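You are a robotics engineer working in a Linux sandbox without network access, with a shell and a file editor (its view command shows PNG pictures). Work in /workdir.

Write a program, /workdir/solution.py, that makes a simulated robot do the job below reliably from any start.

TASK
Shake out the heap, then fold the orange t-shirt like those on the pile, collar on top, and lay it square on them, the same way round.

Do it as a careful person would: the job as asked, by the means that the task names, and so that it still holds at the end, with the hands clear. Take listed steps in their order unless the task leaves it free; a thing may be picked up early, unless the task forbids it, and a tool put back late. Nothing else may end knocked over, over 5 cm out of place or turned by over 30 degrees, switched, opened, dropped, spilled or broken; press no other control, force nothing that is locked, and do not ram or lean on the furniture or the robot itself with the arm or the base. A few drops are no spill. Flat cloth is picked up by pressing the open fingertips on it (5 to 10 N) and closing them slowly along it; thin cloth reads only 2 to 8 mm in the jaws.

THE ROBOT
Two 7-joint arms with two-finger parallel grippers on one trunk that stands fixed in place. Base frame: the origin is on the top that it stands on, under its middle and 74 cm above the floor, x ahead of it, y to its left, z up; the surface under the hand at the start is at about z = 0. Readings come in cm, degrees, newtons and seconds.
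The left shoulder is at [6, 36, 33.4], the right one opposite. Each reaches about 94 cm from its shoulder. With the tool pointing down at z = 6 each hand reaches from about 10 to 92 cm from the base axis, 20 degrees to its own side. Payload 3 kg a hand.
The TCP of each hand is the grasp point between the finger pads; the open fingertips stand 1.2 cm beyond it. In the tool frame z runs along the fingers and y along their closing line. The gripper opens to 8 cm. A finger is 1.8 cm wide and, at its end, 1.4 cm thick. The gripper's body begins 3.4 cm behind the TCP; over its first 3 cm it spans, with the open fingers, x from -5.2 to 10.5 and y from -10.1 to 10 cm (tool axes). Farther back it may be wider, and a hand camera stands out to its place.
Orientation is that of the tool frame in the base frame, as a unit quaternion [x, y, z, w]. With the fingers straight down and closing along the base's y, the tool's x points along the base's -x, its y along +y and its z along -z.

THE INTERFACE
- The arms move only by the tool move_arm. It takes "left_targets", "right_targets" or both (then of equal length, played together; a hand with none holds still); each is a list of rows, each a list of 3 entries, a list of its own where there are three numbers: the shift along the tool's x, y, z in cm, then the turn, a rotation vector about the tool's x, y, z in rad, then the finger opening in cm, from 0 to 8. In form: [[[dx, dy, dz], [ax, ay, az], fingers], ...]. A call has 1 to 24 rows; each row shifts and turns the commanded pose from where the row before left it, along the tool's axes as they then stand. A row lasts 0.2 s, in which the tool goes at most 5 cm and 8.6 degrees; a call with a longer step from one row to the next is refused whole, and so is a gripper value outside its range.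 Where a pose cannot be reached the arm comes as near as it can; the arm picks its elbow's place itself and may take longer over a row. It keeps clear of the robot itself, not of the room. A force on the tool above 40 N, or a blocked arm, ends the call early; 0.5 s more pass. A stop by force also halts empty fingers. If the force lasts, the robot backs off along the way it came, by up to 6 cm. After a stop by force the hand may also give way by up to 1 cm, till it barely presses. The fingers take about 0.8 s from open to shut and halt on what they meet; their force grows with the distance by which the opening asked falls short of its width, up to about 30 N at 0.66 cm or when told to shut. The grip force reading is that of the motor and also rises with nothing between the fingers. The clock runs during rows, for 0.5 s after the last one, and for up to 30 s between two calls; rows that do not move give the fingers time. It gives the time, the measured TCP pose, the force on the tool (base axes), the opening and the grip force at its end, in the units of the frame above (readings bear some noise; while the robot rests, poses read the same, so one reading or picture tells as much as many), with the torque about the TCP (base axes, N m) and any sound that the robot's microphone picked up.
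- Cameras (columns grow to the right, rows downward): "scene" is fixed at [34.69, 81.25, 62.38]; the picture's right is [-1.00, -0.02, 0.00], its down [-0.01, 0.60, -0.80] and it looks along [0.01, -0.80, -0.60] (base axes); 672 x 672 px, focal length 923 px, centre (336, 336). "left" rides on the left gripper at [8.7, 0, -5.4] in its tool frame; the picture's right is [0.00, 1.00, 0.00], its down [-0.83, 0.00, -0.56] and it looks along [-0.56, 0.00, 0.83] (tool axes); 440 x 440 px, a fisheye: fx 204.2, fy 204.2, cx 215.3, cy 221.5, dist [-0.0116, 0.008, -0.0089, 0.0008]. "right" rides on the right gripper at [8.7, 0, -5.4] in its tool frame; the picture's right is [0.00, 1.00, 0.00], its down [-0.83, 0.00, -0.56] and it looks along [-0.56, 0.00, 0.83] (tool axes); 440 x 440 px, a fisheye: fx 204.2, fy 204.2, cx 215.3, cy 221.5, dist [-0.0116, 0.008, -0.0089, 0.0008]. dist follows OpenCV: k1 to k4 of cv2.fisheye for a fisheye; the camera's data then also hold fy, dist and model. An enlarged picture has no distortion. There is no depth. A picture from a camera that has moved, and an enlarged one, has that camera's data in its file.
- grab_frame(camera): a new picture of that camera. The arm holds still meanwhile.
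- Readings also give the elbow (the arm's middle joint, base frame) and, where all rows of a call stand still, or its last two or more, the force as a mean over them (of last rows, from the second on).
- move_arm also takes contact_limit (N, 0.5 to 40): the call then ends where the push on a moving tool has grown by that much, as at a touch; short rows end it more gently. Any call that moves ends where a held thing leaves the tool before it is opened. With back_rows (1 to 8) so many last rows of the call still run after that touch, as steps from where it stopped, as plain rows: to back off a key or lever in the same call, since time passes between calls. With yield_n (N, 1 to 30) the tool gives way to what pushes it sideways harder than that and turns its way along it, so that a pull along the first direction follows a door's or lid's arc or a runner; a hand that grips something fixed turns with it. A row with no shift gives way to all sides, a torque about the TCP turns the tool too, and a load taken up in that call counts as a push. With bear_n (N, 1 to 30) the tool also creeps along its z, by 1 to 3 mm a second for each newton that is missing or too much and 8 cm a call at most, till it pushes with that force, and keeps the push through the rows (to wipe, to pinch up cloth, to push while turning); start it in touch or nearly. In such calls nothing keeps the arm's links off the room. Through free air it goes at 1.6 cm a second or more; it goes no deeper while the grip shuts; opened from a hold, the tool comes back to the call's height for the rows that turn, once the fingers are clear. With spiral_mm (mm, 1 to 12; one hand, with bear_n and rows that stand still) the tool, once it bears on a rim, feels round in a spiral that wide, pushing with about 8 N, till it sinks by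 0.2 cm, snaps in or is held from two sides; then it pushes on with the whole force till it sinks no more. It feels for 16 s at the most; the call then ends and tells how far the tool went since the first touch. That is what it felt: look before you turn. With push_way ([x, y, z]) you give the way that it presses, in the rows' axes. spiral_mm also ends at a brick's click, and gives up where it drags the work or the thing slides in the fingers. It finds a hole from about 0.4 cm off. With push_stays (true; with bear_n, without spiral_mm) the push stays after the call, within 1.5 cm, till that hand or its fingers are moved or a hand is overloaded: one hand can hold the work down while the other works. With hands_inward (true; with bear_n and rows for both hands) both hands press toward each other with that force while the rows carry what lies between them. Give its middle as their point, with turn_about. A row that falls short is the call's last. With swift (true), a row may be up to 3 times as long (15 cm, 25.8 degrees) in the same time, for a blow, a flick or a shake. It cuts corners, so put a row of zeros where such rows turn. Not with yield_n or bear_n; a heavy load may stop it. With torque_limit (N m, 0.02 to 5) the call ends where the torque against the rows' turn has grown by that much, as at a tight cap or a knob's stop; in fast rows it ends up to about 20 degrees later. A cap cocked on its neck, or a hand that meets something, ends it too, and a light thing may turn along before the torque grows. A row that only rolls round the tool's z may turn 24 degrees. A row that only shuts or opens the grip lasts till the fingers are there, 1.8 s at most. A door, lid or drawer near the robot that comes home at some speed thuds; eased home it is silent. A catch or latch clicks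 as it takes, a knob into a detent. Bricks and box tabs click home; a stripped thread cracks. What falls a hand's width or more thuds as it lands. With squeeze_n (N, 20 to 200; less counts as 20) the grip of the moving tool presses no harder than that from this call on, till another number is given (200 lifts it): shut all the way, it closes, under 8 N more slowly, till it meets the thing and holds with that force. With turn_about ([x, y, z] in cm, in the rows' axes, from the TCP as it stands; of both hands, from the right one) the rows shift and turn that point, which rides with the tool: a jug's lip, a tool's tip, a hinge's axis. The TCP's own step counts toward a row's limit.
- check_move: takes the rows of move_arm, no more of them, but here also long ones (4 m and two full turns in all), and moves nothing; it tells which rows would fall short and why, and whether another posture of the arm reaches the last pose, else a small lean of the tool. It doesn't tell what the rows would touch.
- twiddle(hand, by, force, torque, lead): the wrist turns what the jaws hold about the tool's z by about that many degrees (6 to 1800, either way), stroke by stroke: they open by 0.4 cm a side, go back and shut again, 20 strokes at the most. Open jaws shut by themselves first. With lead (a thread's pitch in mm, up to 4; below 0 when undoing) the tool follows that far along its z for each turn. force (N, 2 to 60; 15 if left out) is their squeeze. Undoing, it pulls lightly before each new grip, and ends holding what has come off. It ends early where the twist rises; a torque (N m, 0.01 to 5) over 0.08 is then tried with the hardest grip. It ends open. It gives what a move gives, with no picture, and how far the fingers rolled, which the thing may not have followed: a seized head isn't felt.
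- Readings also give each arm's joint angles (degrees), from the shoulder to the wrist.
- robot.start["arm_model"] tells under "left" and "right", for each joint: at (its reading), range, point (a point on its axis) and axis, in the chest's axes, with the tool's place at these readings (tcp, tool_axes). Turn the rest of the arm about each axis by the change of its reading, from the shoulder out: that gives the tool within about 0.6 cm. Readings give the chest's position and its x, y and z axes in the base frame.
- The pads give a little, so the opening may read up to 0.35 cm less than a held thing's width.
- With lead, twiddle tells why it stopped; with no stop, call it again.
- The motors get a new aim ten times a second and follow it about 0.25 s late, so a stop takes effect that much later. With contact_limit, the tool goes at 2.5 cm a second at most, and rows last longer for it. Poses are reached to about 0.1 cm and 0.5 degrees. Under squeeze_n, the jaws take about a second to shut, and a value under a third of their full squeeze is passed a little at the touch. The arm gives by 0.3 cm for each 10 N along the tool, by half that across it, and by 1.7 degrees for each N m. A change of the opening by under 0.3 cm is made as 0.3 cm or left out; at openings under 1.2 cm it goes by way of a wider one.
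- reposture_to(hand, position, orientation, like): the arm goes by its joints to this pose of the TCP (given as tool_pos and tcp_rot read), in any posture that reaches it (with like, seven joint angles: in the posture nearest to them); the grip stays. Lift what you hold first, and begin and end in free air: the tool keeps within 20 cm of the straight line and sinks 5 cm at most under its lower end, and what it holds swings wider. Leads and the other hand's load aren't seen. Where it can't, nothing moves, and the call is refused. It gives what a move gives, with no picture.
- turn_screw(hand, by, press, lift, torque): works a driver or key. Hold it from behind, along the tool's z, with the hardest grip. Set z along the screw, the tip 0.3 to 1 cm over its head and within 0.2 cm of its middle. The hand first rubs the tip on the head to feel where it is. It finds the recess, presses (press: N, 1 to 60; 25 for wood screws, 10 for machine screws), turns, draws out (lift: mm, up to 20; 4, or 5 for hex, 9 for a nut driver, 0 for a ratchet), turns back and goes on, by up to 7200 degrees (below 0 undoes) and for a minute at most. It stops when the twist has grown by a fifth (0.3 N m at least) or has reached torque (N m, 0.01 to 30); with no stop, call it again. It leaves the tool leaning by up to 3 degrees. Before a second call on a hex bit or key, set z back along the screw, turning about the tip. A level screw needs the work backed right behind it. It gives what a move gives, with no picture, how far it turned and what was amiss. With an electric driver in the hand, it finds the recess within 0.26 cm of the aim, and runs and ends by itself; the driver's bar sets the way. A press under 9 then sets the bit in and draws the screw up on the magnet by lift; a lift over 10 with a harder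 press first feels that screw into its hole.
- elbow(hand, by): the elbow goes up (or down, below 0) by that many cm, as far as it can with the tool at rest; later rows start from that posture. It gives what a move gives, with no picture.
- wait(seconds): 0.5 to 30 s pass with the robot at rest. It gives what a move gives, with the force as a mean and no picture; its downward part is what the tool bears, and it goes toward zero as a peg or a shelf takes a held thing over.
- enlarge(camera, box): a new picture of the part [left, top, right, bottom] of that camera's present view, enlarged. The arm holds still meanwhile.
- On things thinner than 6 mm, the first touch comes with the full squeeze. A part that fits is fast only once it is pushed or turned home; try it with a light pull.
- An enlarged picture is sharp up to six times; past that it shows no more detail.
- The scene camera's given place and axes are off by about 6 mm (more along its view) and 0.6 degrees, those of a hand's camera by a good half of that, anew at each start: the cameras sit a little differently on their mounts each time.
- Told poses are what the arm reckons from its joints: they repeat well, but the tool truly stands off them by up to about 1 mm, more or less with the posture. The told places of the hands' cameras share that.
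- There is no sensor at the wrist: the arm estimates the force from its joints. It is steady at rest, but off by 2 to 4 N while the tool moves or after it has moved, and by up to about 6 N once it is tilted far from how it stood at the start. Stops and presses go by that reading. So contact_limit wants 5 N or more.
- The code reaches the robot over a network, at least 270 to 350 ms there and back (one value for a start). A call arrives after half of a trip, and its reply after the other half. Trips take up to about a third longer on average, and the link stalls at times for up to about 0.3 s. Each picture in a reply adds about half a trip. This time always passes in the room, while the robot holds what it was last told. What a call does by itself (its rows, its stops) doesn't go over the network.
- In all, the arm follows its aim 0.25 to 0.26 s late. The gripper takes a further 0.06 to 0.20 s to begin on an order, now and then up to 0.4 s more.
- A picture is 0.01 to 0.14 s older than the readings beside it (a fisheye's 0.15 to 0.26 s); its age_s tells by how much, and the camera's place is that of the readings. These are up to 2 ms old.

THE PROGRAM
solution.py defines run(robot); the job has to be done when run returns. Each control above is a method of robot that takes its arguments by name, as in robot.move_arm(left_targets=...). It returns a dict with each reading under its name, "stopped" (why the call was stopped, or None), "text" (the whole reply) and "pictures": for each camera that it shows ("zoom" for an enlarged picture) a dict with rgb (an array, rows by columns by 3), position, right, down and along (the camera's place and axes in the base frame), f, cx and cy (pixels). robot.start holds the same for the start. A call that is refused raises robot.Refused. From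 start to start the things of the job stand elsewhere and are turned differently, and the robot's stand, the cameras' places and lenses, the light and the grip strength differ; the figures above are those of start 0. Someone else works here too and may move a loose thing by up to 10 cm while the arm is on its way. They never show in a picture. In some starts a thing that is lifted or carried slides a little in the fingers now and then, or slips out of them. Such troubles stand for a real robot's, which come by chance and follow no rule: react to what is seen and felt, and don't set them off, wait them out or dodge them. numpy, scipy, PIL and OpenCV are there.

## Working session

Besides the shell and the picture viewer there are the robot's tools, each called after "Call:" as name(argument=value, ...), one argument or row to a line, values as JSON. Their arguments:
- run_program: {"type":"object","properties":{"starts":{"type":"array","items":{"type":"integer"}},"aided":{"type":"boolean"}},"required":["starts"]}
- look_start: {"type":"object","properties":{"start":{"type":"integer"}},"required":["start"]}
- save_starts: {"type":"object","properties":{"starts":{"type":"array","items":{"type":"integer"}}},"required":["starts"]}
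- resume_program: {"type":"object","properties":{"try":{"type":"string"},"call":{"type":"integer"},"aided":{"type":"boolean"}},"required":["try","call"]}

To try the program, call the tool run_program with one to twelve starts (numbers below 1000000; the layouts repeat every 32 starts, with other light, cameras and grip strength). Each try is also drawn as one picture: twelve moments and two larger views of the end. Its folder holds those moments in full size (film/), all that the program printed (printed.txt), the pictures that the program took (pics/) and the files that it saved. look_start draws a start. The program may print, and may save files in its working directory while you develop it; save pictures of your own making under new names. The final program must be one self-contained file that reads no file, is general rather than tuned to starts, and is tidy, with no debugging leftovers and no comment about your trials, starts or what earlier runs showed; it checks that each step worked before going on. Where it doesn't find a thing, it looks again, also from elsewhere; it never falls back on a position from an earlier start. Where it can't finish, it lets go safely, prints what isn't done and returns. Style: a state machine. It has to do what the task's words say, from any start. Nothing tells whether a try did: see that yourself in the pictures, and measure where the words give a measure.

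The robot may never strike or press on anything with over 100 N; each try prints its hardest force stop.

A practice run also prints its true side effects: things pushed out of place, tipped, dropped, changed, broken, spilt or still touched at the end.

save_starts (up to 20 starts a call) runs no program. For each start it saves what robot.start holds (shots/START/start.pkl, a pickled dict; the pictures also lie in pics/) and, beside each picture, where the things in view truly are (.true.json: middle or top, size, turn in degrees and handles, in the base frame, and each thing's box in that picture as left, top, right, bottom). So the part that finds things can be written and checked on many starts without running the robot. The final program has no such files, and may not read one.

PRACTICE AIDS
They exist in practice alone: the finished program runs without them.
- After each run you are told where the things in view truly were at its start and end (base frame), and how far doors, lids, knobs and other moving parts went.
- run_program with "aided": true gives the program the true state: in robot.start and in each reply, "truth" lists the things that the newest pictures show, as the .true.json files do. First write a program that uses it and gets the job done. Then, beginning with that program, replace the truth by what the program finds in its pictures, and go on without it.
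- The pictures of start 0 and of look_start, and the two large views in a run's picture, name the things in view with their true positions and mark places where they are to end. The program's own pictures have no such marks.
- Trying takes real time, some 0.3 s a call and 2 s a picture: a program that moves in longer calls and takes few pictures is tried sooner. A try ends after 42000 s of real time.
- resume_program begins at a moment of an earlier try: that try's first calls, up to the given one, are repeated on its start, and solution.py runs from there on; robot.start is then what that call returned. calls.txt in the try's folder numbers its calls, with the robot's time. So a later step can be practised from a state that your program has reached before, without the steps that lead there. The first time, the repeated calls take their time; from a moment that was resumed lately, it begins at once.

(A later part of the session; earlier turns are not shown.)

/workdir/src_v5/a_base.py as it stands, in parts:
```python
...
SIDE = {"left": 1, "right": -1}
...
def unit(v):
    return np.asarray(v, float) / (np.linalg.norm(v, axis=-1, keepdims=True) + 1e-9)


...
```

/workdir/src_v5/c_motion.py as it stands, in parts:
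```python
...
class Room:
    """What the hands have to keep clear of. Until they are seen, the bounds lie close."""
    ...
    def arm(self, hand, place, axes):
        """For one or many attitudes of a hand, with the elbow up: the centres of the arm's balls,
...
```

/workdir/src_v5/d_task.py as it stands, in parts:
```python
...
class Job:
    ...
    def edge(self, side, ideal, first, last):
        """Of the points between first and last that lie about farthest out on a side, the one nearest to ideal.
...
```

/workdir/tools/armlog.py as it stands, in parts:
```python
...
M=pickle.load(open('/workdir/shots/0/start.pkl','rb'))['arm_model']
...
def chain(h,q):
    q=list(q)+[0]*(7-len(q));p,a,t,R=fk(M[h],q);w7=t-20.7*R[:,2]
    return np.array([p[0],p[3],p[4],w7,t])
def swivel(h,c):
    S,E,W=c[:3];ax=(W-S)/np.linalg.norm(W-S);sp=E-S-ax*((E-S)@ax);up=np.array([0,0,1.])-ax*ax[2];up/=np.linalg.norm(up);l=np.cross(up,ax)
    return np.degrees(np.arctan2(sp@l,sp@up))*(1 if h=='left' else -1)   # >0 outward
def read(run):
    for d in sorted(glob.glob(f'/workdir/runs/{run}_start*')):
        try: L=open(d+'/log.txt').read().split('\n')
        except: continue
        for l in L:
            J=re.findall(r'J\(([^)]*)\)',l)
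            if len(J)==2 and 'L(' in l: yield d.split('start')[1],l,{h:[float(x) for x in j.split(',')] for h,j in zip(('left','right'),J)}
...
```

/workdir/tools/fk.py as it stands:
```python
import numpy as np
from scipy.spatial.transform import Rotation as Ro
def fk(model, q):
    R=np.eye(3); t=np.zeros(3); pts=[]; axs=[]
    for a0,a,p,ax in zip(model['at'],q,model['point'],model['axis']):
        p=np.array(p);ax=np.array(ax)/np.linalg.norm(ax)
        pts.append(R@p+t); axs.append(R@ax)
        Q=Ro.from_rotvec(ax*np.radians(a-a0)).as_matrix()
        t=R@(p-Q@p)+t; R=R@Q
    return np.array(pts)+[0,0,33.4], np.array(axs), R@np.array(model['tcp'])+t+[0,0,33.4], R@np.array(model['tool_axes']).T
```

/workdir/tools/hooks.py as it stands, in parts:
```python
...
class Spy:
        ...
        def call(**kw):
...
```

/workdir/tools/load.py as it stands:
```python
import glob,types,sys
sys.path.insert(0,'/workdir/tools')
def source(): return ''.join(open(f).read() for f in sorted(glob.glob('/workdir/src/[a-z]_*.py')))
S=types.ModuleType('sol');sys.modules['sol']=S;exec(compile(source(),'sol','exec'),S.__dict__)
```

View /workdir/viz/a.png

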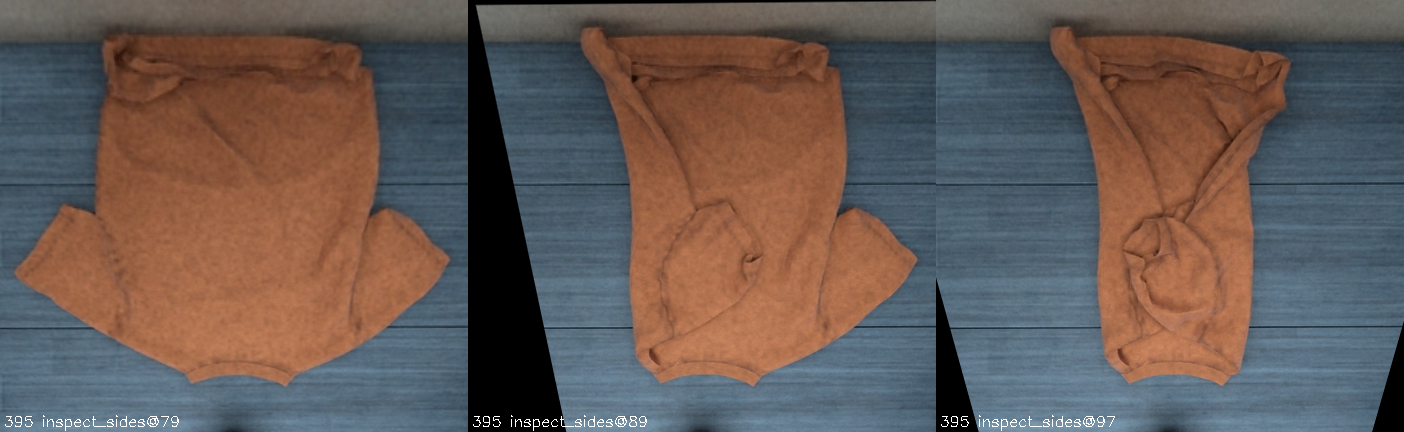

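```bash
cd /workdir/tools; cat > t_lump.py <<'EOF'
import sys,re,numpy as np
from load import S
from armlog import read,M,swivel,chain
from fk import fk
np.set_printoptions(precision=1,suppress=True,linewidth=220)
room=S.Room({'left':np.array([6,36,33.4]),'right':np.array([6,-36,33.4])})
for run in sys.argv[1:]:
  for st,l,J in read(run):
    real={};mod={};T={};le={}
    for h in S.HANDS:
        q=list(J[h])+[0]*(7-len(J[h]));p,a,t,R=fk(M[h],q)
        off=S.unit(p[4]-(t-20.7*R[:,2]))
        real[h]=p[4]+8*S.SIDE[h]*np.cross(off,R[:,2]);b,s,bend=room.arm(h,t,R);mod[h]=b[21];T[h]=t
        up=-R[:,2];le[h]=S.unit(up[:2])*np.degrees(np.arccos(min(1,up[2])))
    dr=np.linalg.norm(real['left']-real['right']);dm=np.linalg.norm(mod['left']-mod['right'])
    if min(dr,dm)<15: print(run,st,*l.split()[:2],'real %.1f model %.1f sep %.1f'%(dr,dm,np.linalg.norm(T['left']-T['right'])),T['left'],le['left'],le['right'],'sw %.0f %.0f'%tuple(swivel(h,chain(h,J[h])) for h in S.HANDS),'J5',J['left'][4],J['right'][4],'J6',J['left'][5],J['right'][5],'STOP' if 'block' in l or 'meet' in l or 'limit' in l else '')
EOF
python3 t_lump.py 026 025 021 | cut -c1-200
```

```text
026 384 23 turn_over real 14.4 model 17.2 sep 27.4 [30.4 10.6  1.7] [19.7  4.9] [15.1  4.8] sw 2 -7 J5 38.0 27.0 J6 25.0 28.0 
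026 386 31 turn_over real 14.2 model 18.9 sep 28.5 [33.  14.8  2.7] [14.8  0.2] [14.7  0.1] sw -1 -14 J5 28.0 51.0 J6 23.0 32.0 
026 386 32 turn_over real 11.8 model 16.1 sep 25.6 [32.  13.2  1.8] [15.1 -0.2] [15.3 -0.3] sw -1 -14 J5 29.0 53.0 J6 22.0 32.0 
026 386 33 recover real 11.6 model 15.9 sep 24.6 [32.9 13.1  3. ] [14.3  0.6] [14.7 -0.6] sw -1 -13 J5 28.0 50.0 J6 23.0 32.0 
026 386 41 turn_over real 13.6 model 18.7 sep 28.3 [32.4 15.3  2.4] [15.4 -0.4] [14.3 -1.1] sw -5 -10 J5 36.0 48.0 J6 25.0 29.0 
026 386 42 turn_over real 10.3 model 15.4 sep 24.6 [32.1 13.1  1.7] [14.9 -0. ] [14.6 -1.3] sw -4 -11 J5 38.0 50.0 J6 24.0 29.0 
026 386 68 fold_hem real 13.0 model 13.2 sep 15.4 [55.   7.7 13.4] [-0.9 10.5] [  0.7 -19.5] sw 3 1 J5 12.0 39.0 J6 28.0 27.0 
026 386 70 fold_hem real 14.1 model 13.2 sep 13.4 [53.7  6.1  2.1] [4.9 5.3] [  9.8 -25.1] sw 4 3 J5 7.0 47.0 J6 26.0 33.0 
026 386 71 recover real 13.4 model 12.7 sep 13.2 [54.   7.   3.4] [4.8 5.3] [ 10.5 -24.9] sw 4 3 J5 7.0 46.0 J6 27.0 34.0 
026 386 77 fold_hem real 10.7 model 11.9 sep 13.4 [56.1  6.8 13. ] [-9.8  5.2] [-4.4 -9.7] sw 1 -5 J5 -4.0 27.0 J6 20.0 25.0 
026 386 78 fold_hem real 12.5 model 14.8 sep 14.8 [55.6  7.7  3.3] [-5.  15.3] [-10.4  -0.3] sw 14 -11 J5 -6.0 22.0 J6 8.0 12.0 
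026 386 79 fold_hem real 10.4 model 12.3 sep 12.4 [55.2  5.8  2.9] [-5.3 15.6] [-9.5  0.2] sw 14 -11 J5 -6.0 22.0 J6 7.0 13.0 
026 386 80 fold_hem real 18.3 model 14.0 sep 13.5 [30.4  6.6  4.1] [15.2  4.9] [ 14.4 -30.9] sw 12 -0 J5 6.0 89.0 J6 19.0 32.0 
026 386 99 stack real 13.6 model 13.5 sep 14.5 [37.4 12.7 12.7] [11.3  9.7] [19.7 -9.5] sw 0 9 J5 27.0 15.0 J6 33.0 45.0 
026 386 100 stack real 13.9 model 13.7 sep 14.4 [38.9 12.   3.9] [9.4 0.5] [ 14.7 -19.8] sw 0 16 J5 15.0 23.0 J6 22.0 23.0 
026 386 101 stack real 14.4 model 14.2 sep 14.6 [35.5 11.3  1.9] [9.6 0.2] [ 15.4 -19.9] sw 1 18 J5 17.0 25.0 J6 17.0 19.0 
026 386 102 recover real 14.3 model 13.9 sep 14.9 [35.4 12.2  2.7] [10.3 -0.4] [ 15.7 -19.5] sw 1 17 J5 16.0 25.0 J6 19.0 20.0 
026 387 36 turn_over real 12.3 model 17.7 sep 25.6 [59.7 15.2  2.3] [ 0.3 -0. ] [1.4 0.1] sw -5 -17 J5 11.0 34.0 J6 26.0 33.0 
026 387 37 turn_over real 13.1 model 17.3 sep 24.8 [59.9 14.3 11.8] [-0.5  0.2] [ 0.3 -0.1] sw -4 -17 J5 7.0 27.0 J6 35.0 40.0 
026 387 58 fold_hem real 11.4 model 12.5 sep 14.0 [58.9 10.  12.8] [ 0.8 10.1] [  5.  -19.7] sw -2 -1 J5 20.0 34.0 J6 34.0 39.0 
026 387 59 fold_hem real 13.7 model 14.5 sep 15.6 [59.  10.1  3.4] [-0.3 10.3] [ 15.2 -19.7] sw 0 -1 J5 24.0 37.0 J6 23.0 46.0 
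026 387 60 fold_hem real 11.6 model 12.3 sep 12.3 [59.1  9.2  2.3] [-1.  10.6] [ 15.  -20.5] sw 1 -1 J5 24.0 38.0 J6 21.0 45.0 
026 387 61 fold_hem real 12.9 model 13.4 sep 14.1 [31.8  7.6  4.2] [20.3 14.4] [ 24.3 -25.3] sw 5 3 J5 47.0 60.0 J6 27.0 37.0 
026 387 68 stack real 11.0 model 11.7 sep 14.7 [41.5  9.7 12.8] [ 9.9 10.3] [10.  -5.4] sw 1 -1 J5 24.0 18.0 J6 33.0 38.0 
026 387 69 stack real 10.6 model 9.2 sep 15.3 [41.7 10.   3.6] [10.4 -0.4] [10.  -4.5] sw 7 -1 J5 -3.0 24.0 J6 26.0 27.0 
026 387 70 stack real 10.2 model 7.9 sep 13.6 [39.   8.4  2.4] [9.  0.9] [10.6 -4.8] sw 7 0 J5 -4.0 27.0 J6 20.0 23.0 
026 389 34 turn_over real 14.2 model 18.5 sep 25.2 [48.1 20.4  1.4] [10.2 -0.2] [ 4.3 -0.2] sw -8 -7 J5 26.0 26.0 J6 28.0 24.0 
026 389 38 turn_over real 12.8 model 16.1 sep 24.2 [55.5 12.1  2.9] [5.1 0.5] [ 5.  -0.4] sw -3 -8 J5 12.0 22.0 J6 30.0 31.0 
026 389 59 fold_hem real 10.7 model 12.5 sep 15.1 [55.   8.  12.4] [0.4 9.9] [  0.9 -15. ] sw -1 -4 J5 20.0 35.0 J6 30.0 31.0 
026 389 60 fold_hem real 13.5 model 14.2 sep 16.0 [54.6  7.3  3.6] [-0.3 10.3] [  9.7 -19.8] sw 1 -5 J5 24.0 48.0 J6 19.0 37.0 
026 389 61 fold_hem real 12.8 model 13.2 sep 14.2 [53.8  6.8  1.4] [0.6 9.8] [  9.1 -20.2] sw 1 -4 J5 25.0 49.0 J6 18.0 36.0 
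026 389 62 fold_hem real 13.8 model 14.3 sep 15.0 [25.2  5.3  4.1] [19.8  9.8] [ 24.9 -25.1] sw 4 1 J5 50.0 74.0 J6 23.0 36.0 
026 389 69 stack real 12.0 model 12.9 sep 14.6 [34.8  6.1 12.7] [10.8  4.9] [  9.6 -10.4] sw 1 -0 J5 19.0 29.0 J6 33.0 31.0 
026 389 70 stack real 15.7 model 14.5 sep 15.6 [35.7  6.4  3.6] [10.1 -0.1] [ 14.6 -20.7] sw 4 -5 J5 8.0 66.0 J6 22.0 33.0 
026 389 71 stack real 15.4 model 13.4 sep 15.2 [33.2  5.5  2. ] [9.7 0.8] [ 15.6 -19.9] sw 5 -4 J5 9.0 74.0 J6 17.0 30.0 
026 391 45 turn_over real 14.8 model 17.4 sep 27.7 [30.4 14.2  1.5] [19.9 -0.2] [14.8 -0.4] sw -8 1 J5 44.0 28.0 J6 31.0 20.0 
026 391 72 fold_hem real 10.4 model 13.2 sep 14.6 [54.8  9.  13.2] [-9.7  0.6] [-4.2 -9.3] sw -5 -5 J5 1.0 25.0 J6 22.0 26.0 
026 391 73 fold_hem real 13.5 model 15.8 sep 16.5 [55.   9.8  3.2] [-10.8   0.1] [ -5.  -15.1] sw -5 1 J5 -4.0 43.0 J6 9.0 13.0 
026 391 74 fold_hem real 11.8 model 14.2 sep 15.4 [55.8  9.4  1.7] [-10.2  -0.7] [ -4.6 -15. ] sw -5 2 J5 -4.0 43.0 J6 10.0 12.0 
026 391 75 fold_hem real 13.1 model 12.9 sep 14.5 [32.  10.   4.2] [20.4  9.8] [ 20.1 -29.8] sw 6 3 J5 35.0 78.0 J6 27.0 33.0 
026 391 84 stack real 10.9 model 11.9 sep 14.1 [40.   8.7 13.2] [9.7 5.2] [  9.3 -10.1] sw -0 0 J5 18.0 27.0 J6 35.0 31.0 
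026 391 85 stack real 11.3 model 8.7 sep 14.2 [40.4  8.5  3.5] [9.7 0.7] [10.  -0.4] sw 10 -0 J5 -9.0 17.0 J6 24.0 25.0 
026 391 86 stack real 12.3 model 9.0 sep 14.7 [37.6  9.1  2.3] [9.6 0.1] [10.   0.1] sw 9 1 J5 -11.0 18.0 J6 20.0 21.0 
026 393 44 turn_over real 12.8 model 15.6 sep 27.8 [19.8 14.5  1.8] [24.5 -0.6] [25.2  0.2] sw -13 4 J5 65.0 46.0 J6 37.0 24.0 
026 394 34 turn_over real 11.5 model 14.8 sep 24.5 [27.8 11.2  2. ] [19.3  0.2] [14.8 -0.4] sw -5 -1 J5 45.0 38.0 J6 29.0 20.0 
026 394 60 fold_hem real 12.2 model 13.5 sep 15.3 [49.3 10.4 12.8] [5.7 9.7] [  6.2 -19.6] sw 0 -3 J5 21.0 43.0 J6 33.0 34.0 
026 394 61 fold_hem real 12.4 model 15.7 sep 16.0 [49.5 10.9  3.3] [10.9 19.4] [ -6.2 -10.5] sw 3 -3 J5 42.0 41.0 J6 29.0 10.0 
026 394 62 fold_hem real 11.1 model 14.1 sep 12.4 [50.4  8.8  2.4] [ 9.7 19.9] [ -5.5 -10.8] sw 4 -2 J5 43.0 42.0 J6 27.0 9.0 
026 394 63 fold_hem real 12.5 model 12.9 sep 14.2 [26.9 10.9  4.3] [19.5 14.8] [ 20.7 -30.1] sw 9 7 J5 52.0 86.0 J6 20.0 28.0 
026 394 71 stack real 12.0 model 13.0 sep 14.2 [34.9 10.2 12.8] [10.   4.8] [  9.6 -10.6] sw 0 1 J5 19.0 29.0 J6 32.0 29.0 
026 394 72 stack real 13.2 model 14.3 sep 15.5 [35.6  9.9  3.8] [10.3 -4.8] [ 15.3 -25.3] sw -3 8 J5 16.0 66.0 J6 26.0 24.0 
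026 394 73 stack real 13.3 model 14.2 sep 15.4 [32.4 10.6  2. ] [10.2 -5.2] [ 14.4 -24.9] sw -3 9 J5 18.0 73.0 J6 21.0 20.0 
026 395 53 turn_over real 14.7 model 17.9 sep 28.5 [21.3 12.1  2.7] [19.7  0.6] [19.4  4.5] sw -10 1 J5 62.0 28.0 J6 31.0 23.0 
026 395 54 turn_over real 11.9 model 15.1 sep 26.0 [20.7 11.3  1.7] [20.4 -0.4] [19.9  4.2] sw -11 2 J5 64.0 31.0 J6 32.0 22.0 
026 398 35 turn_over real 13.7 model 19.6 sep 28.3 [36.3 20.7  2.7] [14.9 -0.1] [10.1  0.2] sw -8 -10 J5 35.0 41.0 J6 27.0 27.0 
026 398 36 turn_over real 11.0 model 17.0 sep 25.5 [35.7 19.2  1.7] [14.9 -0.5] [ 9.4 -0.1] sw -8 -10 J5 37.0 42.0 J6 26.0 26.0 
026 398 40 turn_over real 12.2 model 17.2 sep 26.2 [60.  24.3  2.8] [ 4.8 -0.2] [ 5.2 -0.5] sw -6 -22 J5 14.0 36.0 J6 31.0 46.0 
026 398 41 turn_over real 13.0 model 17.1 sep 25.5 [60.4 24.2 11.7] [ 5.1 -0. ] [ 4.2 -1. ] sw -5 -20 J5 10.0 30.0 J6 41.0 52.0 
026 398 63 fold_hem real 11.0 model 13.3 sep 13.8 [61.2 20.6 13.5] [-0.8 10. ] [ -9.6 -10.2] sw 9 -13 J5 1.0 29.0 J6 32.0 31.0 
026 398 64 fold_hem real 13.5 model 15.0 sep 16.4 [60.8 21.8  2.6] [ 5.2 14.9] [ -5.4 -14.7] sw 15 -9 J5 2.0 40.0 J6 28.0 26.0 
026 398 65 fold_hem real 11.0 model 12.6 sep 13.1 [61.3 19.9  1.7] [ 4.8 14.5] [ -4.8 -15.1] sw 15 -9 J5 1.0 40.0 J6 27.0 26.0 
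026 398 66 fold_hem real 12.5 model 14.2 sep 13.4 [30.5 21.5  4. ] [20.2 15.1] [  9.5 -10.1] sw 8 -1 J5 37.0 44.0 J6 24.0 21.0 
026 398 76 stack real 11.0 model 10.7 sep 14.6 [43.9 20.8 12.8] [10.4  4.4] [10.8 -4.5] sw 1 4 J5 12.0 11.0 J6 37.0 41.0 
026 398 77 stack real 10.8 model 9.4 sep 15.1 [43.5 20.6  3.2] [11.5  4.8] [10.4 -4.6] sw 4 5 J5 11.0 12.0 J6 23.0 31.0 
026 398 78 stack real 10.2 model 8.4 sep 13.1 [41.3 20.7  2.2] [10.5  5.1] [ 9.6 -5.7] sw 5 6 J5 12.0 12.0 J6 18.0 26.0 
026 398 79 stack real 17.9 model 14.6 sep 14.6 [ 57.5 -30.7  30.2] [-15.4  25.3] [-4.4 -4.6] sw 17 11 J5 -19.0 -6.0 J6 40.0 50.0 
026 398 80 stack real 18.1 model 14.8 sep 15.2 [ 38.2 -19.6   7.2] [4.8 9.8] [ 24.9 -15.4] sw 17 -1 J5 -15.0 24.0 J6 29.0 42.0 
026 400 32 turn_over real 13.0 model 17.6 sep 26.4 [32.2 20.4  1.6] [20.1 -0.4] [ 9.9 -0.1] sw -3 -8 J5 30.0 42.0 J6 27.0 24.0 
026 400 36 turn_over real 13.9 model 17.5 sep 26.4 [60.3 26.3  2.8] [4.1 0.3] [ 5.2 -0.5] sw 0 -22 J5 2.0 36.0 J6 29.0 47.0 
026 400 37 turn_over real 14.5 model 17.8 sep 26.7 [60.4 26.3 11.5] [ 5.  -0.2] [5.3 0.6] sw 0 -21 J5 1.0 30.0 J6 40.0 53.0 
026 400 59 fold_hem real 12.4 model 13.1 sep 14.5 [59.8 19.5 13.2] [5.6 9.7] [ -5.1 -20.1] sw 1 0 J5 15.0 30.0 J6 41.0 27.0 
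026 400 60 fold_hem real 14.3 model 16.1 sep 15.7 [60.3 20.3  3.4] [ 5.  15.5] [ -9.7 -14.8] sw 5 -2 J5 24.0 30.0 J6 30.0 15.0 
026 400 61 fold_hem real 12.9 model 14.8 sep 13.4 [61.  19.3  1.7] [ 4.3 15.2] [-10.4 -15.2] sw 5 -2 J5 24.0 30.0 J6 28.0 14.0 
026 400 62 fold_hem real 12.9 model 14.8 sep 14.6 [29.  19.6  4.1] [24.5 15.4] [  9.1 -19.6] sw 2 12 J5 46.0 60.0 J6 32.0 7.0 
026 400 69 stack real 13.1 model 13.1 sep 14.9 [40.  19.6 13.4] [9.  5.3] [ 5.1 -5. ] sw 0 2 J5 15.0 10.0 J6 34.0 32.0 
026 400 71 stack real 13.1 model 13.0 sep 15.4 [36.5 19.9  1.8] [10.4 19.6] [ 15.7 -25.3] sw 2 17 J5 68.0 53.0 J6 22.0 16.0 
026 400 74 stack real 16.3 model 14.2 sep 15.7 [ 43.4 -16.7   7.6] [0.  9.7] [10.  -9.3] sw 10 -2 J5 -9.0 28.0 J6 26.0 27.0 
026 406 33 turn_over real 12.3 model 16.8 sep 26.0 [38.2 16.1  1.7] [14.6 -0.1] [14.2 -0.6] sw -3 -10 J5 26.0 42.0 J6 26.0 31.0 
026 406 60 fold_hem real 14.6 model 14.9 sep 15.3 [60.4  7.9  3.6] [-0.6 10.6] [ 14.4 -19.7] sw 1 1 J5 20.0 33.0 J6 24.0 46.0 
026 406 61 fold_hem real 12.7 model 13.0 sep 12.5 [59.5  7.3  1.2] [0.4 9.9] [ 15.1 -20.3] sw 1 1 J5 20.0 34.0 J6 23.0 45.0 
026 406 62 fold_hem real 13.3 model 13.6 sep 13.6 [31.7  5.8  4.3] [19.4 15.5] [ 29.2 -24.8] sw 7 5 J5 48.0 56.0 J6 25.0 40.0 
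026 406 70 stack real 11.3 model 12.8 sep 14.4 [40.2  8.3 12.8] [10.3  9.9] [ 10.3 -14.8] sw -2 0 J5 29.0 34.0 J6 34.0 33.0 
026 406 71 stack real 11.9 model 14.3 sep 15.9 [41.   8.5  3.8] [9.6 0.5] [ 14.6 -20.1] sw -7 2 J5 29.0 50.0 J6 28.0 31.0 
026 406 72 stack real 11.3 model 13.2 sep 14.2 [37.1  7.5  1.9] [10.1 -0. ] [ 15.3 -20. ] sw -5 3 J5 32.0 55.0 J6 24.0 27.0 
026 406 74 stack real 10.9 model 14.3 sep 14.6 [ 46.5 -33.3   8. ] [-5.4 20.3] [-4.6 15.1] sw -8 -12 J5 26.0 -21.0 J6 30.0 7.0 
026 406 75 stack real 13.1 model 13.4 sep 15.7 [ 46.1 -31.8  16.3] [-4.8 20.2] [-4.6 14.9] sw -9 3 J5 26.0 -38.0 J6 35.0 27.0 
026 413 45 turn_over real 12.6 model 14.3 sep 26.4 [17.7 12.   1.8] [24.7 -0.1] [24.7  5.1] sw 2 1 J5 53.0 42.0 J6 25.0 26.0 
025 352 83 fold_hem real 13.4 model 13.4 sep 15.5 [55.1  7.4 13.1] [ 0.1 10.4] [ -0.  -19.5] sw 4 -1 J5 10.0 40.0 J6 29.0 28.0 
025 352 84 fold_hem real 15.0 model 14.1 sep 15.8 [55.3  7.4  3.4] [4.4 4.8] [ 10.1 -24.7] sw 5 1 J5 4.0 50.0 J6 28.0 35.0 
025 352 85 fold_hem real 14.2 model 13.1 sep 14.2 [54.2  6.8  1.6] [5.5 4.4] [ 10.4 -24.9] sw 5 1 J5 4.0 51.0 J6 27.0 34.0 
025 352 86 fold_hem real 14.3 model 12.9 sep 14.3 [40.7  7.1  4.4] [14.  15.3] [ 20.3 -24.8] sw 11 2 J5 26.0 57.0 J6 22.0 36.0 
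025 352 93 stack real 10.0 model 8.9 sep 12.7 [44.9  6.6 12.5] [10.1  4.8] [10.7 -4.6] sw 10 -3 J5 0.0 20.0 J6 37.0 40.0 
025 352 94 stack real 11.7 model 8.7 sep 14.3 [46.4  6.9  4.1] [8.8 5.3] [ 10.2 -10. ] sw 14 -3 J5 -12.0 39.0 J6 26.0 28.0 
025 352 95 stack real 11.6 model 7.6 sep 13.3 [42.   6.5  2.4] [10.2  5.1] [  9.1 -10.4] sw 14 -1 J5 -12.0 42.0 J6 22.0 23.0 
025 353 93 fold_hem real 12.7 model 13.0 sep 13.9 [54.8 10.9 12.9] [-4.4  4.8] [ -5.2 -24.9] sw 1 3 J5 4.0 47.0 J6 25.0 20.0 
025 353 94 fold_hem real 12.7 model 14.7 sep 14.9 [54.1 11.   2.9] [-9.7 -0.3] [ -5.5 -14.9] sw -4 -0 J5 -6.0 40.0 J6 9.0 14.0 
025 353 95 fold_hem real 10.8 model 13.1 sep 13.9 [55.2 10.5  1.7] [-9.9 -0.6] [ -5.4 -14.4] sw -5 1 J5 -6.0 41.0 J6 9.0 12.0 
025 353 96 fold_hem real 9.9 model 11.0 sep 11.8 [55.4 10.1  2.4] [-8.1  0.2] [ -2.5 -18.8] sw -3 4 J5 -5.0 44.0 J6 12.0 14.0 STOP
025 353 105 fold_hem real 11.5 model 13.3 sep 13.5 [54.7  9.8 12.6] [-4.8  9.7] [  5.  -24.1] sw -3 1 J5 24.0 44.0 J6 23.0 32.0 
025 353 106 fold_hem real 13.8 model 14.5 sep 14.1 [54.  10.   2.5] [0.9 9.8] [  9.5 -30.1] sw 1 6 J5 27.0 54.0 J6 19.0 32.0 
025 353 107 fold_hem real 12.6 model 13.2 sep 12.1 [54.   9.2  1.4] [ 0.2 10.3] [ 10.  -30.2] sw 1 6 J5 28.0 54.0 J6 17.0 32.0 
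025 353 108 fold_hem real 12.2 model 12.5 sep 11.5 [37.8 11.6  4.5] [15.1 10. ] [ 20.4 -35.2] sw 3 9 J5 34.0 73.0 J6 26.0 33.0 
025 353 109 recover real 12.1 model 12.6 sep 11.6 [54.2  8.7  3.3] [ 4.3 10.4] [  5.1 -34.6] sw 1 10 J5 26.0 63.0 J6 25.0 26.0 
025 353 110 recover real 12.6 model 13.2 sep 12.1 [54.8  9.5  4.1] [ 4. 10.] [  4.3 -35. ] sw 0 9 J5 25.0 63.0 J6 26.0 27.0 
025 353 117 fold_hem real 11.5 model 13.1 sep 11.6 [51.6 11.6 12.8] [0.3 9.9] [  9.9 -30.4] sw -3 -0 J5 25.0 56.0 J6 28.0 38.0 
025 353 118 fold_hem real 13.1 model 15.1 sep 13.1 [51.6 11.   3.1] [-0.4  5.2] [ 15.  -29.8] sw -4 1 J5 27.0 59.0 J6 18.0 39.0 
025 353 119 fold_hem real 11.8 model 13.6 sep 10.1 [51.  10.4  2.3] [-0.2  5.4] [ 14.5 -30.1] sw -4 1 J5 28.0 59.0 J6 17.0 38.0 
025 353 120 fold_hem real 12.3 model 13.1 sep 10.7 [40.3 11.7  3.6] [10.7  4.2] [ 15.3 -35.2] sw -2 5 J5 29.0 75.0 J6 24.0 33.0 
025 359 79 fold_hem real 14.0 model 11.2 sep 12.1 [53.   6.9  2.2] [ 5.2 19.8] [ -4.7 -30.3] sw 14 -5 J5 23.0 87.0 J6 18.0 27.0 
025 359 80 fold_hem real 15.5 model 14.0 sep 12.7 [31.3  3.7  4. ] [19.6 15.1] [ 20.5 -30.8] sw 12 -3 J5 38.0 78.0 J6 21.0 41.0 
025 359 87 stack real 10.5 model 11.1 sep 13.2 [37.   5.3 12.6] [10.6 10.3] [ 9.4 -5.1] sw 3 -1 J5 24.0 19.0 J6 30.0 36.0 
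025 359 88 stack real 11.2 model 9.2 sep 14.3 [38.3  5.5  3.9] [9.3 5.2] [ 9.5 -5.5] sw 9 -3 J5 2.0 34.0 J6 19.0 25.0 
025 359 89 stack real 10.7 model 8.0 sep 13.3 [34.4  4.3  2.7] [9.8 5.2] [10.1 -5. ] sw 10 -2 J5 2.0 38.0 J6 15.0 20.0 
025 363 39 turn_over real 11.0 model 16.1 sep 21.8 [38.1 11.  11.4] [ -0.2 -15.1] [-0.6 14.7] sw 8 -34 J5 -31.0 36.0 J6 41.0 43.0 
025 366 48 turn_over real 14.3 model 18.3 sep 26.5 [59.9 23.3  2.5] [5.3 0. ] [0.2 0.1] sw -8 -11 J5 17.0 20.0 J6 32.0 34.0 
025 366 49 turn_over real 14.8 model 17.8 sep 25.5 [60.3 23.1 11.4] [5.7 0.2] [ 0.6 -0.1] sw -6 -10 J5 12.0 16.0 J6 42.0 42.0 
025 366 81 fold_hem real 11.5 model 14.3 sep 15.0 [55.1 19.  12.9] [0.4 9.7] [  9.6 -20.1] sw -13 8 J5 41.0 21.0 J6 36.0 43.0 
025 366 82 fold_hem real 15.7 model 14.4 sep 15.2 [56.2 19.6  3.8] [ 4.  19.8] [ -4.7 -15.7] sw -16 5 J5 64.0 18.0 J6 41.0 17.0 
025 366 83 fold_hem real 13.7 model 12.0 sep 12.4 [55.8 17.8  1.8] [ 5.4 19.5] [ -5.3 -16.2] sw -17 5 J5 65.0 18.0 J6 41.0 16.0 
025 366 84 fold_hem real 13.8 model 13.1 sep 13.9 [40.7 15.4  3.8] [15.6 19.7] [ 6.  -4.1] sw -10 2 J5 63.0 13.0 J6 40.0 24.0 
025 366 91 stack real 12.3 model 13.1 sep 13.3 [46.5 15.8 12.7] [10.3  5. ] [-4.9 -5.1] sw -2 -1 J5 18.0 4.0 J6 39.0 25.0 
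025 366 92 stack real 13.8 model 15.7 sep 16.2 [46.9 16.1  3.6] [10.   4.7] [ 14.9 -30.4] sw -6 16 J5 31.0 42.0 J6 29.0 28.0 
025 366 93 stack real 10.4 model 12.4 sep 13.0 [44.  14.4  2.4] [9.9 5.2] [ 15.9 -29.9] sw -4 19 J5 34.0 45.0 J6 25.0 22.0 
025 368 48 turn_over real 12.0 model 17.6 sep 23.6 [58.5 16.  11.1] [-10.1 -14.4] [-10.6   9.6] sw -2 -27 J5 -30.0 24.0 J6 32.0 34.0 
025 368 84 fold_hem real 13.8 model 13.1 sep 12.6 [60.3  9.6 12.4] [-14.6   0.2] [ -4.4 -15.4] sw 4 -8 J5 -28.0 38.0 J6 21.0 30.0 
025 368 85 fold_hem real 15.6 model 13.2 sep 14.7 [60.  11.3  3.2] [-14.3  24.3] [-4.7 -5.2] sw 22 -14 J5 -22.0 36.0 J6 -5.0 25.0 
025 368 86 fold_hem real 14.1 model 12.2 sep 12.5 [60.6 10.3  2.1] [-15.4  24.7] [-5.3 -5.3] sw 21 -14 J5 -21.0 35.0 J6 -7.0 25.0 
025 368 87 fold_hem real 19.5 model 13.1 sep 12.2 [32.8 10.2  4.2] [19.4 15.2] [ 15.  -35.8] sw 23 -2 J5 1.0 92.0 J6 18.0 37.0 
025 368 97 stack real 10.6 model 9.7 sep 13.0 [42.1 11.3 13.1] [9.4 5.3] [10.2 -5.2] sw 7 -1 J5 4.0 19.0 J6 34.0 39.0 
025 368 98 stack real 11.1 model 7.5 sep 13.2 [42.5 11.5  3.8] [10.   0.1] [10.6 -5.1] sw 14 -1 J5 -20.0 26.0 J6 27.0 29.0 
025 368 99 stack real 12.7 model 8.1 sep 14.3 [39.5 11.9  1.8] [10.5  0.5] [ 9.7 -4.8] sw 14 -0 J5 -22.0 27.0 J6 22.0 24.0 
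025 368 100 stack real 16.2 model 12.2 sep 13.0 [ 60.5 -25.7  28.1] [-19.3  15.4] [-5.4 -4.8] sw 31 8 J5 -45.0 -3.0 J6 50.0 46.0 
025 368 101 stack real 15.1 model 8.9 sep 13.8 [ 45.1 -13.3   7.9] [ 4.7 10.5] [ 9.6 -5. ] sw 32 -1 J5 -38.0 24.0 J6 35.0 23.0 
025 368 102 stack real 18.9 model 11.8 sep 15.1 [ 46.  -11.9  16.6] [ 4.4 10.1] [ 9.9 -5.2] sw 32 6 J5 -32.0 3.0 J6 43.0 41.0 
025 368 103 check real 13.9 model 12.0 sep 15.5 [ 45.8 -11.6  16.2] [ 5.2 10.2] [10.7 -4.6] sw 6 5 J5 7.0 3.0 J6 38.0 41.0 
025 374 83 fold_hem real 13.2 model 13.0 sep 12.4 [59.   4.2 13.4] [ 0.3 10.1] [ 10.8 -20.1] sw 4 -7 J5 9.0 41.0 J6 34.0 50.0 
025 374 85 fold_hem real 15.2 model 13.8 sep 11.6 [57.8  3.8  2.3] [ 0.3 10.1] [ 14.5 -20.6] sw 6 -8 J5 9.0 46.0 J6 22.0 49.0 
025 374 86 fold_hem real 15.3 model 13.7 sep 12.6 [37.4  1.9  4.8] [9.1 5.4] [ 19.6 -20.3] sw 6 -3 J5 12.0 57.0 J6 21.0 38.0 
025 374 94 stack real 12.2 model 12.4 sep 12.9 [43.9  4.4 12.8] [10.  10.2] [ 15.1 -14.8] sw 4 -6 J5 18.0 38.0 J6 34.0 46.0 
025 374 96 stack real 16.2 model 14.1 sep 13.1 [41.6  3.4  2.9] [9.4 5.3] [ 15.7 -24.8] sw 6 -6 J5 10.0 67.0 J6 22.0 39.0 
025 374 98 stack real 13.7 model 13.3 sep 14.2 [ 47.9 -33.2   7.1] [-4.6 19.9] [-5.7  9.9] sw 12 -7 J5 -8.0 -13.0 J6 30.0 8.0 
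025 374 99 stack real 16.0 model 13.7 sep 15.7 [ 47.1 -29.9  15.4] [-5.4 19.3] [-5.4  9.5] sw 10 2 J5 -6.0 -24.0 J6 31.0 24.0 
021 32 74 fold_hem real 11.8 model 11.3 sep 14.0 [54.5  5.5 12.8] [ 0.4 10.2] [-4.5 -9.9] sw 5 1 J5 9.0 15.0 J6 29.0 23.0 
021 32 75 fold_hem real 11.2 model 8.8 sep 14.2 [54.7  5.9  2.8] [5. 5.] [-0.4 -9.5] sw 8 3 J5 -3.0 16.0 J6 28.0 18.0 
021 32 76 fold_hem real 10.2 model 7.7 sep 13.1 [54.3  6.   1. ] [5.1 4.9] [-1.1 -9.9] sw 8 4 J5 -3.0 16.0 J6 26.0 17.0 STOP
021 32 83 fold_hem real 11.9 model 11.6 sep 14.5 [53.1  7.1 12.9] [0.6 9.7] [-0.3 -9.7] sw 6 -3 J5 5.0 23.0 J6 28.0 30.0 
021 32 84 fold_hem real 11.5 model 9.9 sep 15.4 [52.8  7.1  2.3] [ 5.9 14.7] [ 5.3 -4.9] sw 14 -6 J5 6.0 26.0 J6 20.0 30.0 
021 32 85 fold_hem real 10.4 model 9.1 sep 14.2 [53.8  6.8  1.5] [ 5.  14.8] [ 4.6 -5.4] sw 14 -5 J5 5.0 27.0 J6 19.0 28.0 STOP
021 32 86 recover real 14.1 model 13.9 sep 17.4 [53.4  8.  11.4] [10.9 15. ] [ 4.7 -5. ] sw 12 -5 J5 10.0 20.0 J6 37.0 37.0 
021 32 92 fold_hem real 11.0 model 11.1 sep 13.8 [53.4  6.5 12.8] [ 0.8 10.2] [ -0.5 -10.1] sw 9 -13 J5 -0.0 39.0 J6 28.0 35.0 
021 32 93 fold_hem real 12.1 model 9.5 sep 14.2 [53.4  6.7  2.1] [5.9 4.3] [  4.8 -14.9] sw 13 -14 J5 -13.0 58.0 J6 28.0 35.0 
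021 32 94 fold_hem real 11.1 model 7.8 sep 11.3 [52.9  5.7  1.3] [5.  4.3] [  4.8 -15.3] sw 13 -14 J5 -14.0 58.0 J6 26.0 35.0 
021 32 95 fold_hem real 14.3 model 10.2 sep 12.0 [34.2  4.4  4.1] [19.7 10. ] [ 24.7 -20.6] sw 18 -6 J5 6.0 62.0 J6 24.0 44.0 
021 32 104 stack real 10.5 model 10.7 sep 13.2 [40.6  6.1 13.1] [9.7 9.7] [ 9.6 -5.2] sw 4 -1 J5 19.0 18.0 J6 32.0 37.0 
021 32 105 stack real 10.6 model 7.6 sep 13.1 [40.4  6.1  2.6] [10.2 -0.4] [ 9.8 -5.2] sw 12 -1 J5 -15.0 28.0 J6 26.0 25.0 
021 32 106 stack real 11.1 model 7.4 sep 13.0 [37.7  5.3  1.9] [10.   0.6] [10.1 -5.3] sw 12 -0 J5 -15.0 31.0 J6 22.0 21.0 
021 32 107 stack real 14.5 model 12.4 sep 13.2 [ 47.2 -26.6  30.1] [-0.8  5.2] [ 0.3 -4.8] sw 25 11 J5 -24.0 -6.0 J6 70.0 55.0 
021 32 109 recover real 11.6 model 7.6 sep 13.9 [37.7  5.8  3.1] [15.2  4.4] [15.1 -5. ] sw 18 -7 J5 -14.0 40.0 J6 26.0 33.0 
021 32 110 recover real 14.4 model 13.4 sep 17.8 [37.4  7.7 12.6] [15.5  4.7] [14.4 -4.7] sw 9 -2 J5 6.0 22.0 J6 38.0 42.0 
021 38 75 fold_hem real 11.5 model 9.3 sep 11.3 [57.8  7.  13.7] [-0.4 10.2] [ -0.4 -14.8] sw 10 3 J5 -1.0 19.0 J6 31.0 30.0 
021 38 76 fold_hem real 12.5 model 8.5 sep 12.2 [57.6  8.   2.5] [ 0.4 10.5] [  5.6 -14.9] sw 12 6 J5 -5.0 22.0 J6 20.0 28.0 
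021 38 77 fold_hem real 11.0 model 7.2 sep 8.8 [56.7  6.2  1.7] [-0.3 10.4] [  5.  -15.6] sw 12 6 J5 -6.0 22.0 J6 18.0 28.0 
021 38 78 fold_hem real 13.5 model 10.7 sep 10.8 [33.8  6.8  4. ] [19.6 14.9] [ 30.1 -24.4] sw 16 12 J5 24.0 47.0 J6 21.0 36.0 
021 38 88 stack real 11.8 model 10.6 sep 14.1 [40.9  9.2 12.8] [10.3  4.9] [ 9.9 -5.2] sw 3 5 J5 12.0 9.0 J6 35.0 36.0 
021 38 89 stack real 11.7 model 7.0 sep 12.5 [41.4  8.2  3.4] [ 9.5 -0.2] [ 9.6 -5.4] sw 7 9 J5 -4.0 3.0 J6 25.0 22.0 
021 38 90 stack real 12.7 model 7.0 sep 12.7 [38.   8.   1.7] [10.   0.4] [ 9.7 -5.4] sw 8 10 J5 -4.0 3.0 J6 20.0 18.0 
021 38 92 recover real 11.9 model 7.2 sep 13.6 [39.   8.6  2.9] [14.5  5.3] [14.6 -4.7] sw 9 10 J5 9.0 5.0 J6 24.0 26.0 
021 38 93 recover real 13.4 model 12.8 sep 17.1 [38.1 10.6 12.8] [14.7  4.9] [15.3 -5.2] sw 2 4 J5 17.0 14.0 J6 39.0 40.0 
021 39 39 turn_over real 14.4 model 15.6 sep 24.8 [33.9 12.3  1.8] [10.1  5. ] [10. -5.] sw 2 2 J5 36.0 37.0 J6 14.0 14.0 
021 39 96 fold_hem real 10.9 model 11.9 sep 14.5 [52.6 12.  13.4] [-0.6 10.3] [-0.4 -9.9] sw 4 -5 J5 12.0 26.0 J6 26.0 31.0 
021 39 97 fold_hem real 10.3 model 8.1 sep 13.3 [52.3 10.9  3.1] [4.  5.2] [ 5.3 -9.7] sw 11 -5 J5 -12.0 35.0 J6 23.0 28.0 
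021 39 98 fold_hem real 10.1 model 7.1 sep 12.1 [50.5 10.3  1. ] [5.3 5.1] [  4.5 -10.1] sw 11 -5 J5 -12.0 35.0 J6 21.0 28.0 
021 39 99 fold_hem real 10.1 model 7.0 sep 11.5 [50.2  9.6  3.5] [10.9  9.5] [  9.  -11.4] sw 16 -5 J5 -5.0 34.0 J6 28.0 36.0 STOP
021 39 100 recover real 10.2 model 6.9 sep 11.9 [51.1 10.   2.5] [ 9.8 10.1] [10.6 -9.3] sw 16 -5 J5 -6.0 32.0 J6 26.0 37.0 
021 39 101 recover real 14.5 model 13.5 sep 16.5 [50.7 12.6 12.2] [10.3 10.3] [  5.2 -15.5] sw 11 -3 J5 4.0 34.0 J6 37.0 36.0 
021 39 106 fold_hem real 10.6 model 10.2 sep 12.5 [51.7 11.4 12.8] [-0.   9.9] [ -0.3 -10.3] sw 8 -6 J5 2.0 27.0 J6 25.0 32.0 
021 39 107 fold_hem real 10.9 model 9.1 sep 13.6 [52.5 11.9  3.2] [ 3.9 14.9] [ 5.1 -5. ] sw 17 -8 J5 -3.0 29.0 J6 17.0 32.0 
021 39 108 fold_hem real 10.4 model 8.2 sep 12.7 [52.2 10.8  2. ] [ 4.2 14.9] [ 4.4 -5.6] sw 17 -8 J5 -4.0 30.0 J6 16.0 30.0 STOP
021 54 49 turn_over real 14.3 model 13.8 sep 22.7 [33.2 11.4  1.6] [15.1 -0.1] [14.2 -0.1] sw 2 3 J5 21.0 17.0 J6 22.0 21.0 
021 54 103 fold_hem real 14.8 model 10.4 sep 13.6 [61.5  7.4 13.2] [ 0.  10.3] [ -0.2 -10. ] sw 21 2 J5 -19.0 12.0 J6 36.0 36.0 
021 54 104 fold_hem real 14.9 model 8.8 sep 13.4 [62.   7.6  3.1] [-0.2  9.9] [ -0.1 -10.1] sw 22 4 J5 -27.0 12.0 J6 28.0 25.0 
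021 54 105 fold_hem real 14.0 model 7.3 sep 11.7 [60.4  6.4  1.6] [0.2 9.9] [ -0.  -10.5] sw 22 4 J5 -28.0 12.0 J6 26.0 26.0 
021 54 106 fold_hem real 15.8 model 9.3 sep 11.9 [36.1  6.8  3.8] [20.8  9.8] [ 25.2 -20. ] sw 24 11 J5 -9.0 40.0 J6 27.0 33.0 
021 54 116 stack real 10.5 model 10.3 sep 13.3 [43.7  8.2 13. ] [ 9.8 10.3] [ 9.7 -5.2] sw 0 5 J5 25.0 8.0 J6 35.0 38.0 
021 54 117 stack real 10.0 model 6.6 sep 11.9 [43.3  7.5  3.3] [9.6 5.3] [ 9.5 -5.5] sw 6 9 J5 11.0 3.0 J6 23.0 25.0 
021 54 118 stack real 10.5 model 6.5 sep 12.4 [40.7  7.4  1.8] [9.8 5.2] [ 9.5 -5.2] sw 6 9 J5 12.0 3.0 J6 19.0 21.0 
021 61 38 turn_over real 18.8 model 13.7 sep 21.3 [26.2 16.2  1.7] [19.5 -4.7] [14.4 -0.6] sw 4 12 J5 15.0 4.0 J6 22.0 12.0 STOP
021 61 39 recover real 19.1 model 12.2 sep 21.6 [25.6 16.5  1.6] [20.4 -2.5] [ 24.4 -11.9] sw 5 26 J5 20.0 10.0 J6 21.0 10.0 STOP
```

```bash
cd /workdir
for s in 387 389 391 400 406 394 395 413; do grep " turn_over move_arm" runs/026_start$s/log.txt | tail -6 | head -5 | sed 's/ J([^)]*)//g; s/turn_over move_arm//' | cut -c1-130 | sed -n '2p;4,5p' | sed "s/^/$s /"; done
```

```text
387 33  t=88.1 n=18 L(29.0,15.0,52.7) g0.36 F(-1.4,-1.7,-1.0) R(29.3,-11.0,52.9) g0.36 F(-0.6,1.3,-0.3)  
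387 35  t=92.0 n=3 L(29.2,14.8,48.8) g0.36 F(-0.8,-1.5,-1.6) R(29.2,-11.1,48.8) g0.36 F(-0.5,1.9,1.8)  
387 36  t=95.1 n=11 L(59.8,15.0,2.6) g0.41 F(-0.1,-2.7,-0.5) R(59.8,-10.9,2.5) g0.42 F(-2.2,3.9,1.8)  
389 35  t=97.8 n=20 L(26.8,12.7,52.7) g0.3 F(-0.6,1.0,-2.1) R(27.2,-12.7,52.8) g0.39 F(0.8,0.0,-0.7)  
389 37  t=101.7 n=3 L(27.0,12.7,48.8) g0.3 F(-0.3,-0.7,-1.1) R(27.0,-12.7,48.8) g0.39 F(-0.2,0.0,-0.2)  
389 38  t=105.1 n=11 L(55.6,12.7,2.5) g0.28 F(-0.6,0.1,0.0) R(55.5,-12.6,2.5) g0.39 F(-0.5,-1.6,-1.0)  
391 46  t=135.0 n=18 L(27.0,18.3,52.8) g0.25 F(0.6,-0.7,0.1) R(27.0,-9.2,52.8) g0.25 F(0.7,-0.3,-1.1)  
391 48  t=138.9 n=3 L(26.9,18.1,48.9) g0.25 F(0.2,-0.5,0.1) R(27.0,-9.3,48.8) g0.25 F(1.1,0.8,0.5)  
391 49  t=142.0 n=11 L(55.4,18.0,2.5) g0.28 F(-0.8,-2.3,0.3) R(55.5,-9.2,2.7) g0.25 F(-0.5,1.5,4.9)  
400 33  t=98.3 n=18 L(29.1,26.3,52.8) g0.25 F(1.7,-0.4,0.0) R(29.1,-0.2,52.9) g0.4 F(0.3,1.3,-1.6)  
400 35  t=102.4 n=3 L(29.2,26.5,48.8) g0.25 F(-0.1,-0.7,0.6) R(29.2,-0.3,48.8) g0.4 F(-0.7,1.8,-0.7)  
400 36  t=105.6 n=11 L(60.2,26.5,2.8) g0.28 F(0.1,-1.0,0.2) R(60.0,-0.6,2.7) g0.42 F(-1.6,1.9,1.0)  
406 34  t=96.8 n=18 L(29.1,13.6,52.8) g0.36 F(2.4,-0.8,-1.7) R(29.3,-13.7,52.9) g0.42 F(-1.0,0.5,0.3)  
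406 36  t=100.8 n=3 L(29.2,13.7,48.8) g0.36 F(2.1,-1.4,0.1) R(29.2,-13.7,48.7) g0.3 F(0.0,2.5,-0.4)  
406 37  t=104.0 n=11 L(60.0,13.6,2.7) g0.46 F(1.7,-3.6,0.7) R(60.2,-13.5,2.7) g0.3 F(-0.6,3.6,-0.7)  
394 35  t=97.0 n=17 L(26.9,16.3,52.7) g0.32 F(-2.9,-1.6,-0.1) R(27.2,-9.9,52.8) g0.25 F(2.0,-0.3,0.0)  
394 37  t=100.8 n=3 L(27.1,16.2,48.8) g0.32 F(-0.8,-1.7,1.2) R(26.9,-10.0,48.8) g0.25 F(0.9,-1.7,1.6)  
394 38  t=104.0 n=11 L(51.0,16.1,2.6) g0.36 F(-2.1,-4.0,0.9) R(51.1,-9.8,2.6) g0.25 F(-0.8,2.8,-0.2)  
395 55  t=151.7 n=19 L(26.9,13.4,52.8) g0.2 F(0.3,-0.1,-1.7) R(26.7,-13.5,52.9) g0.31 F(-0.3,0.3,-2.2)  
395 57  t=155.5 n=3 L(27.0,13.5,48.8) g0.2 F(0.9,-1.3,0.4) R(27.0,-13.4,48.8) g0.31 F(-0.2,1.1,0.0)  
395 58  t=159.4 n=11 L(45.6,13.2,2.8) g0.24 F(0.6,-9.6,2.1) R(45.7,-13.4,2.8) g0.31 F(-1.0,7.4,-0.2)  
413 59  t=167.2 n=20 L(26.9,10.7,50.7) g0.24 F(-0.4,-3.9,-3.2) R(26.8,-10.5,50.8) g0.27 F(-0.3,-0.1,-1.5)  
413 61  t=171.2 n=3 L(27.1,10.8,46.8) g0.24 F(-0.1,-4.1,1.5) R(27.0,-10.8,46.8) g0.27 F(0.6,-0.9,-1.7)  
413 62  t=175.0 n=12 L(45.9,10.7,2.7) g0.24 F(-0.3,-2.6,-0.9) R(45.9,-10.6,2.6) g0.24 F(-1.3,-2.1,1.4)  
```

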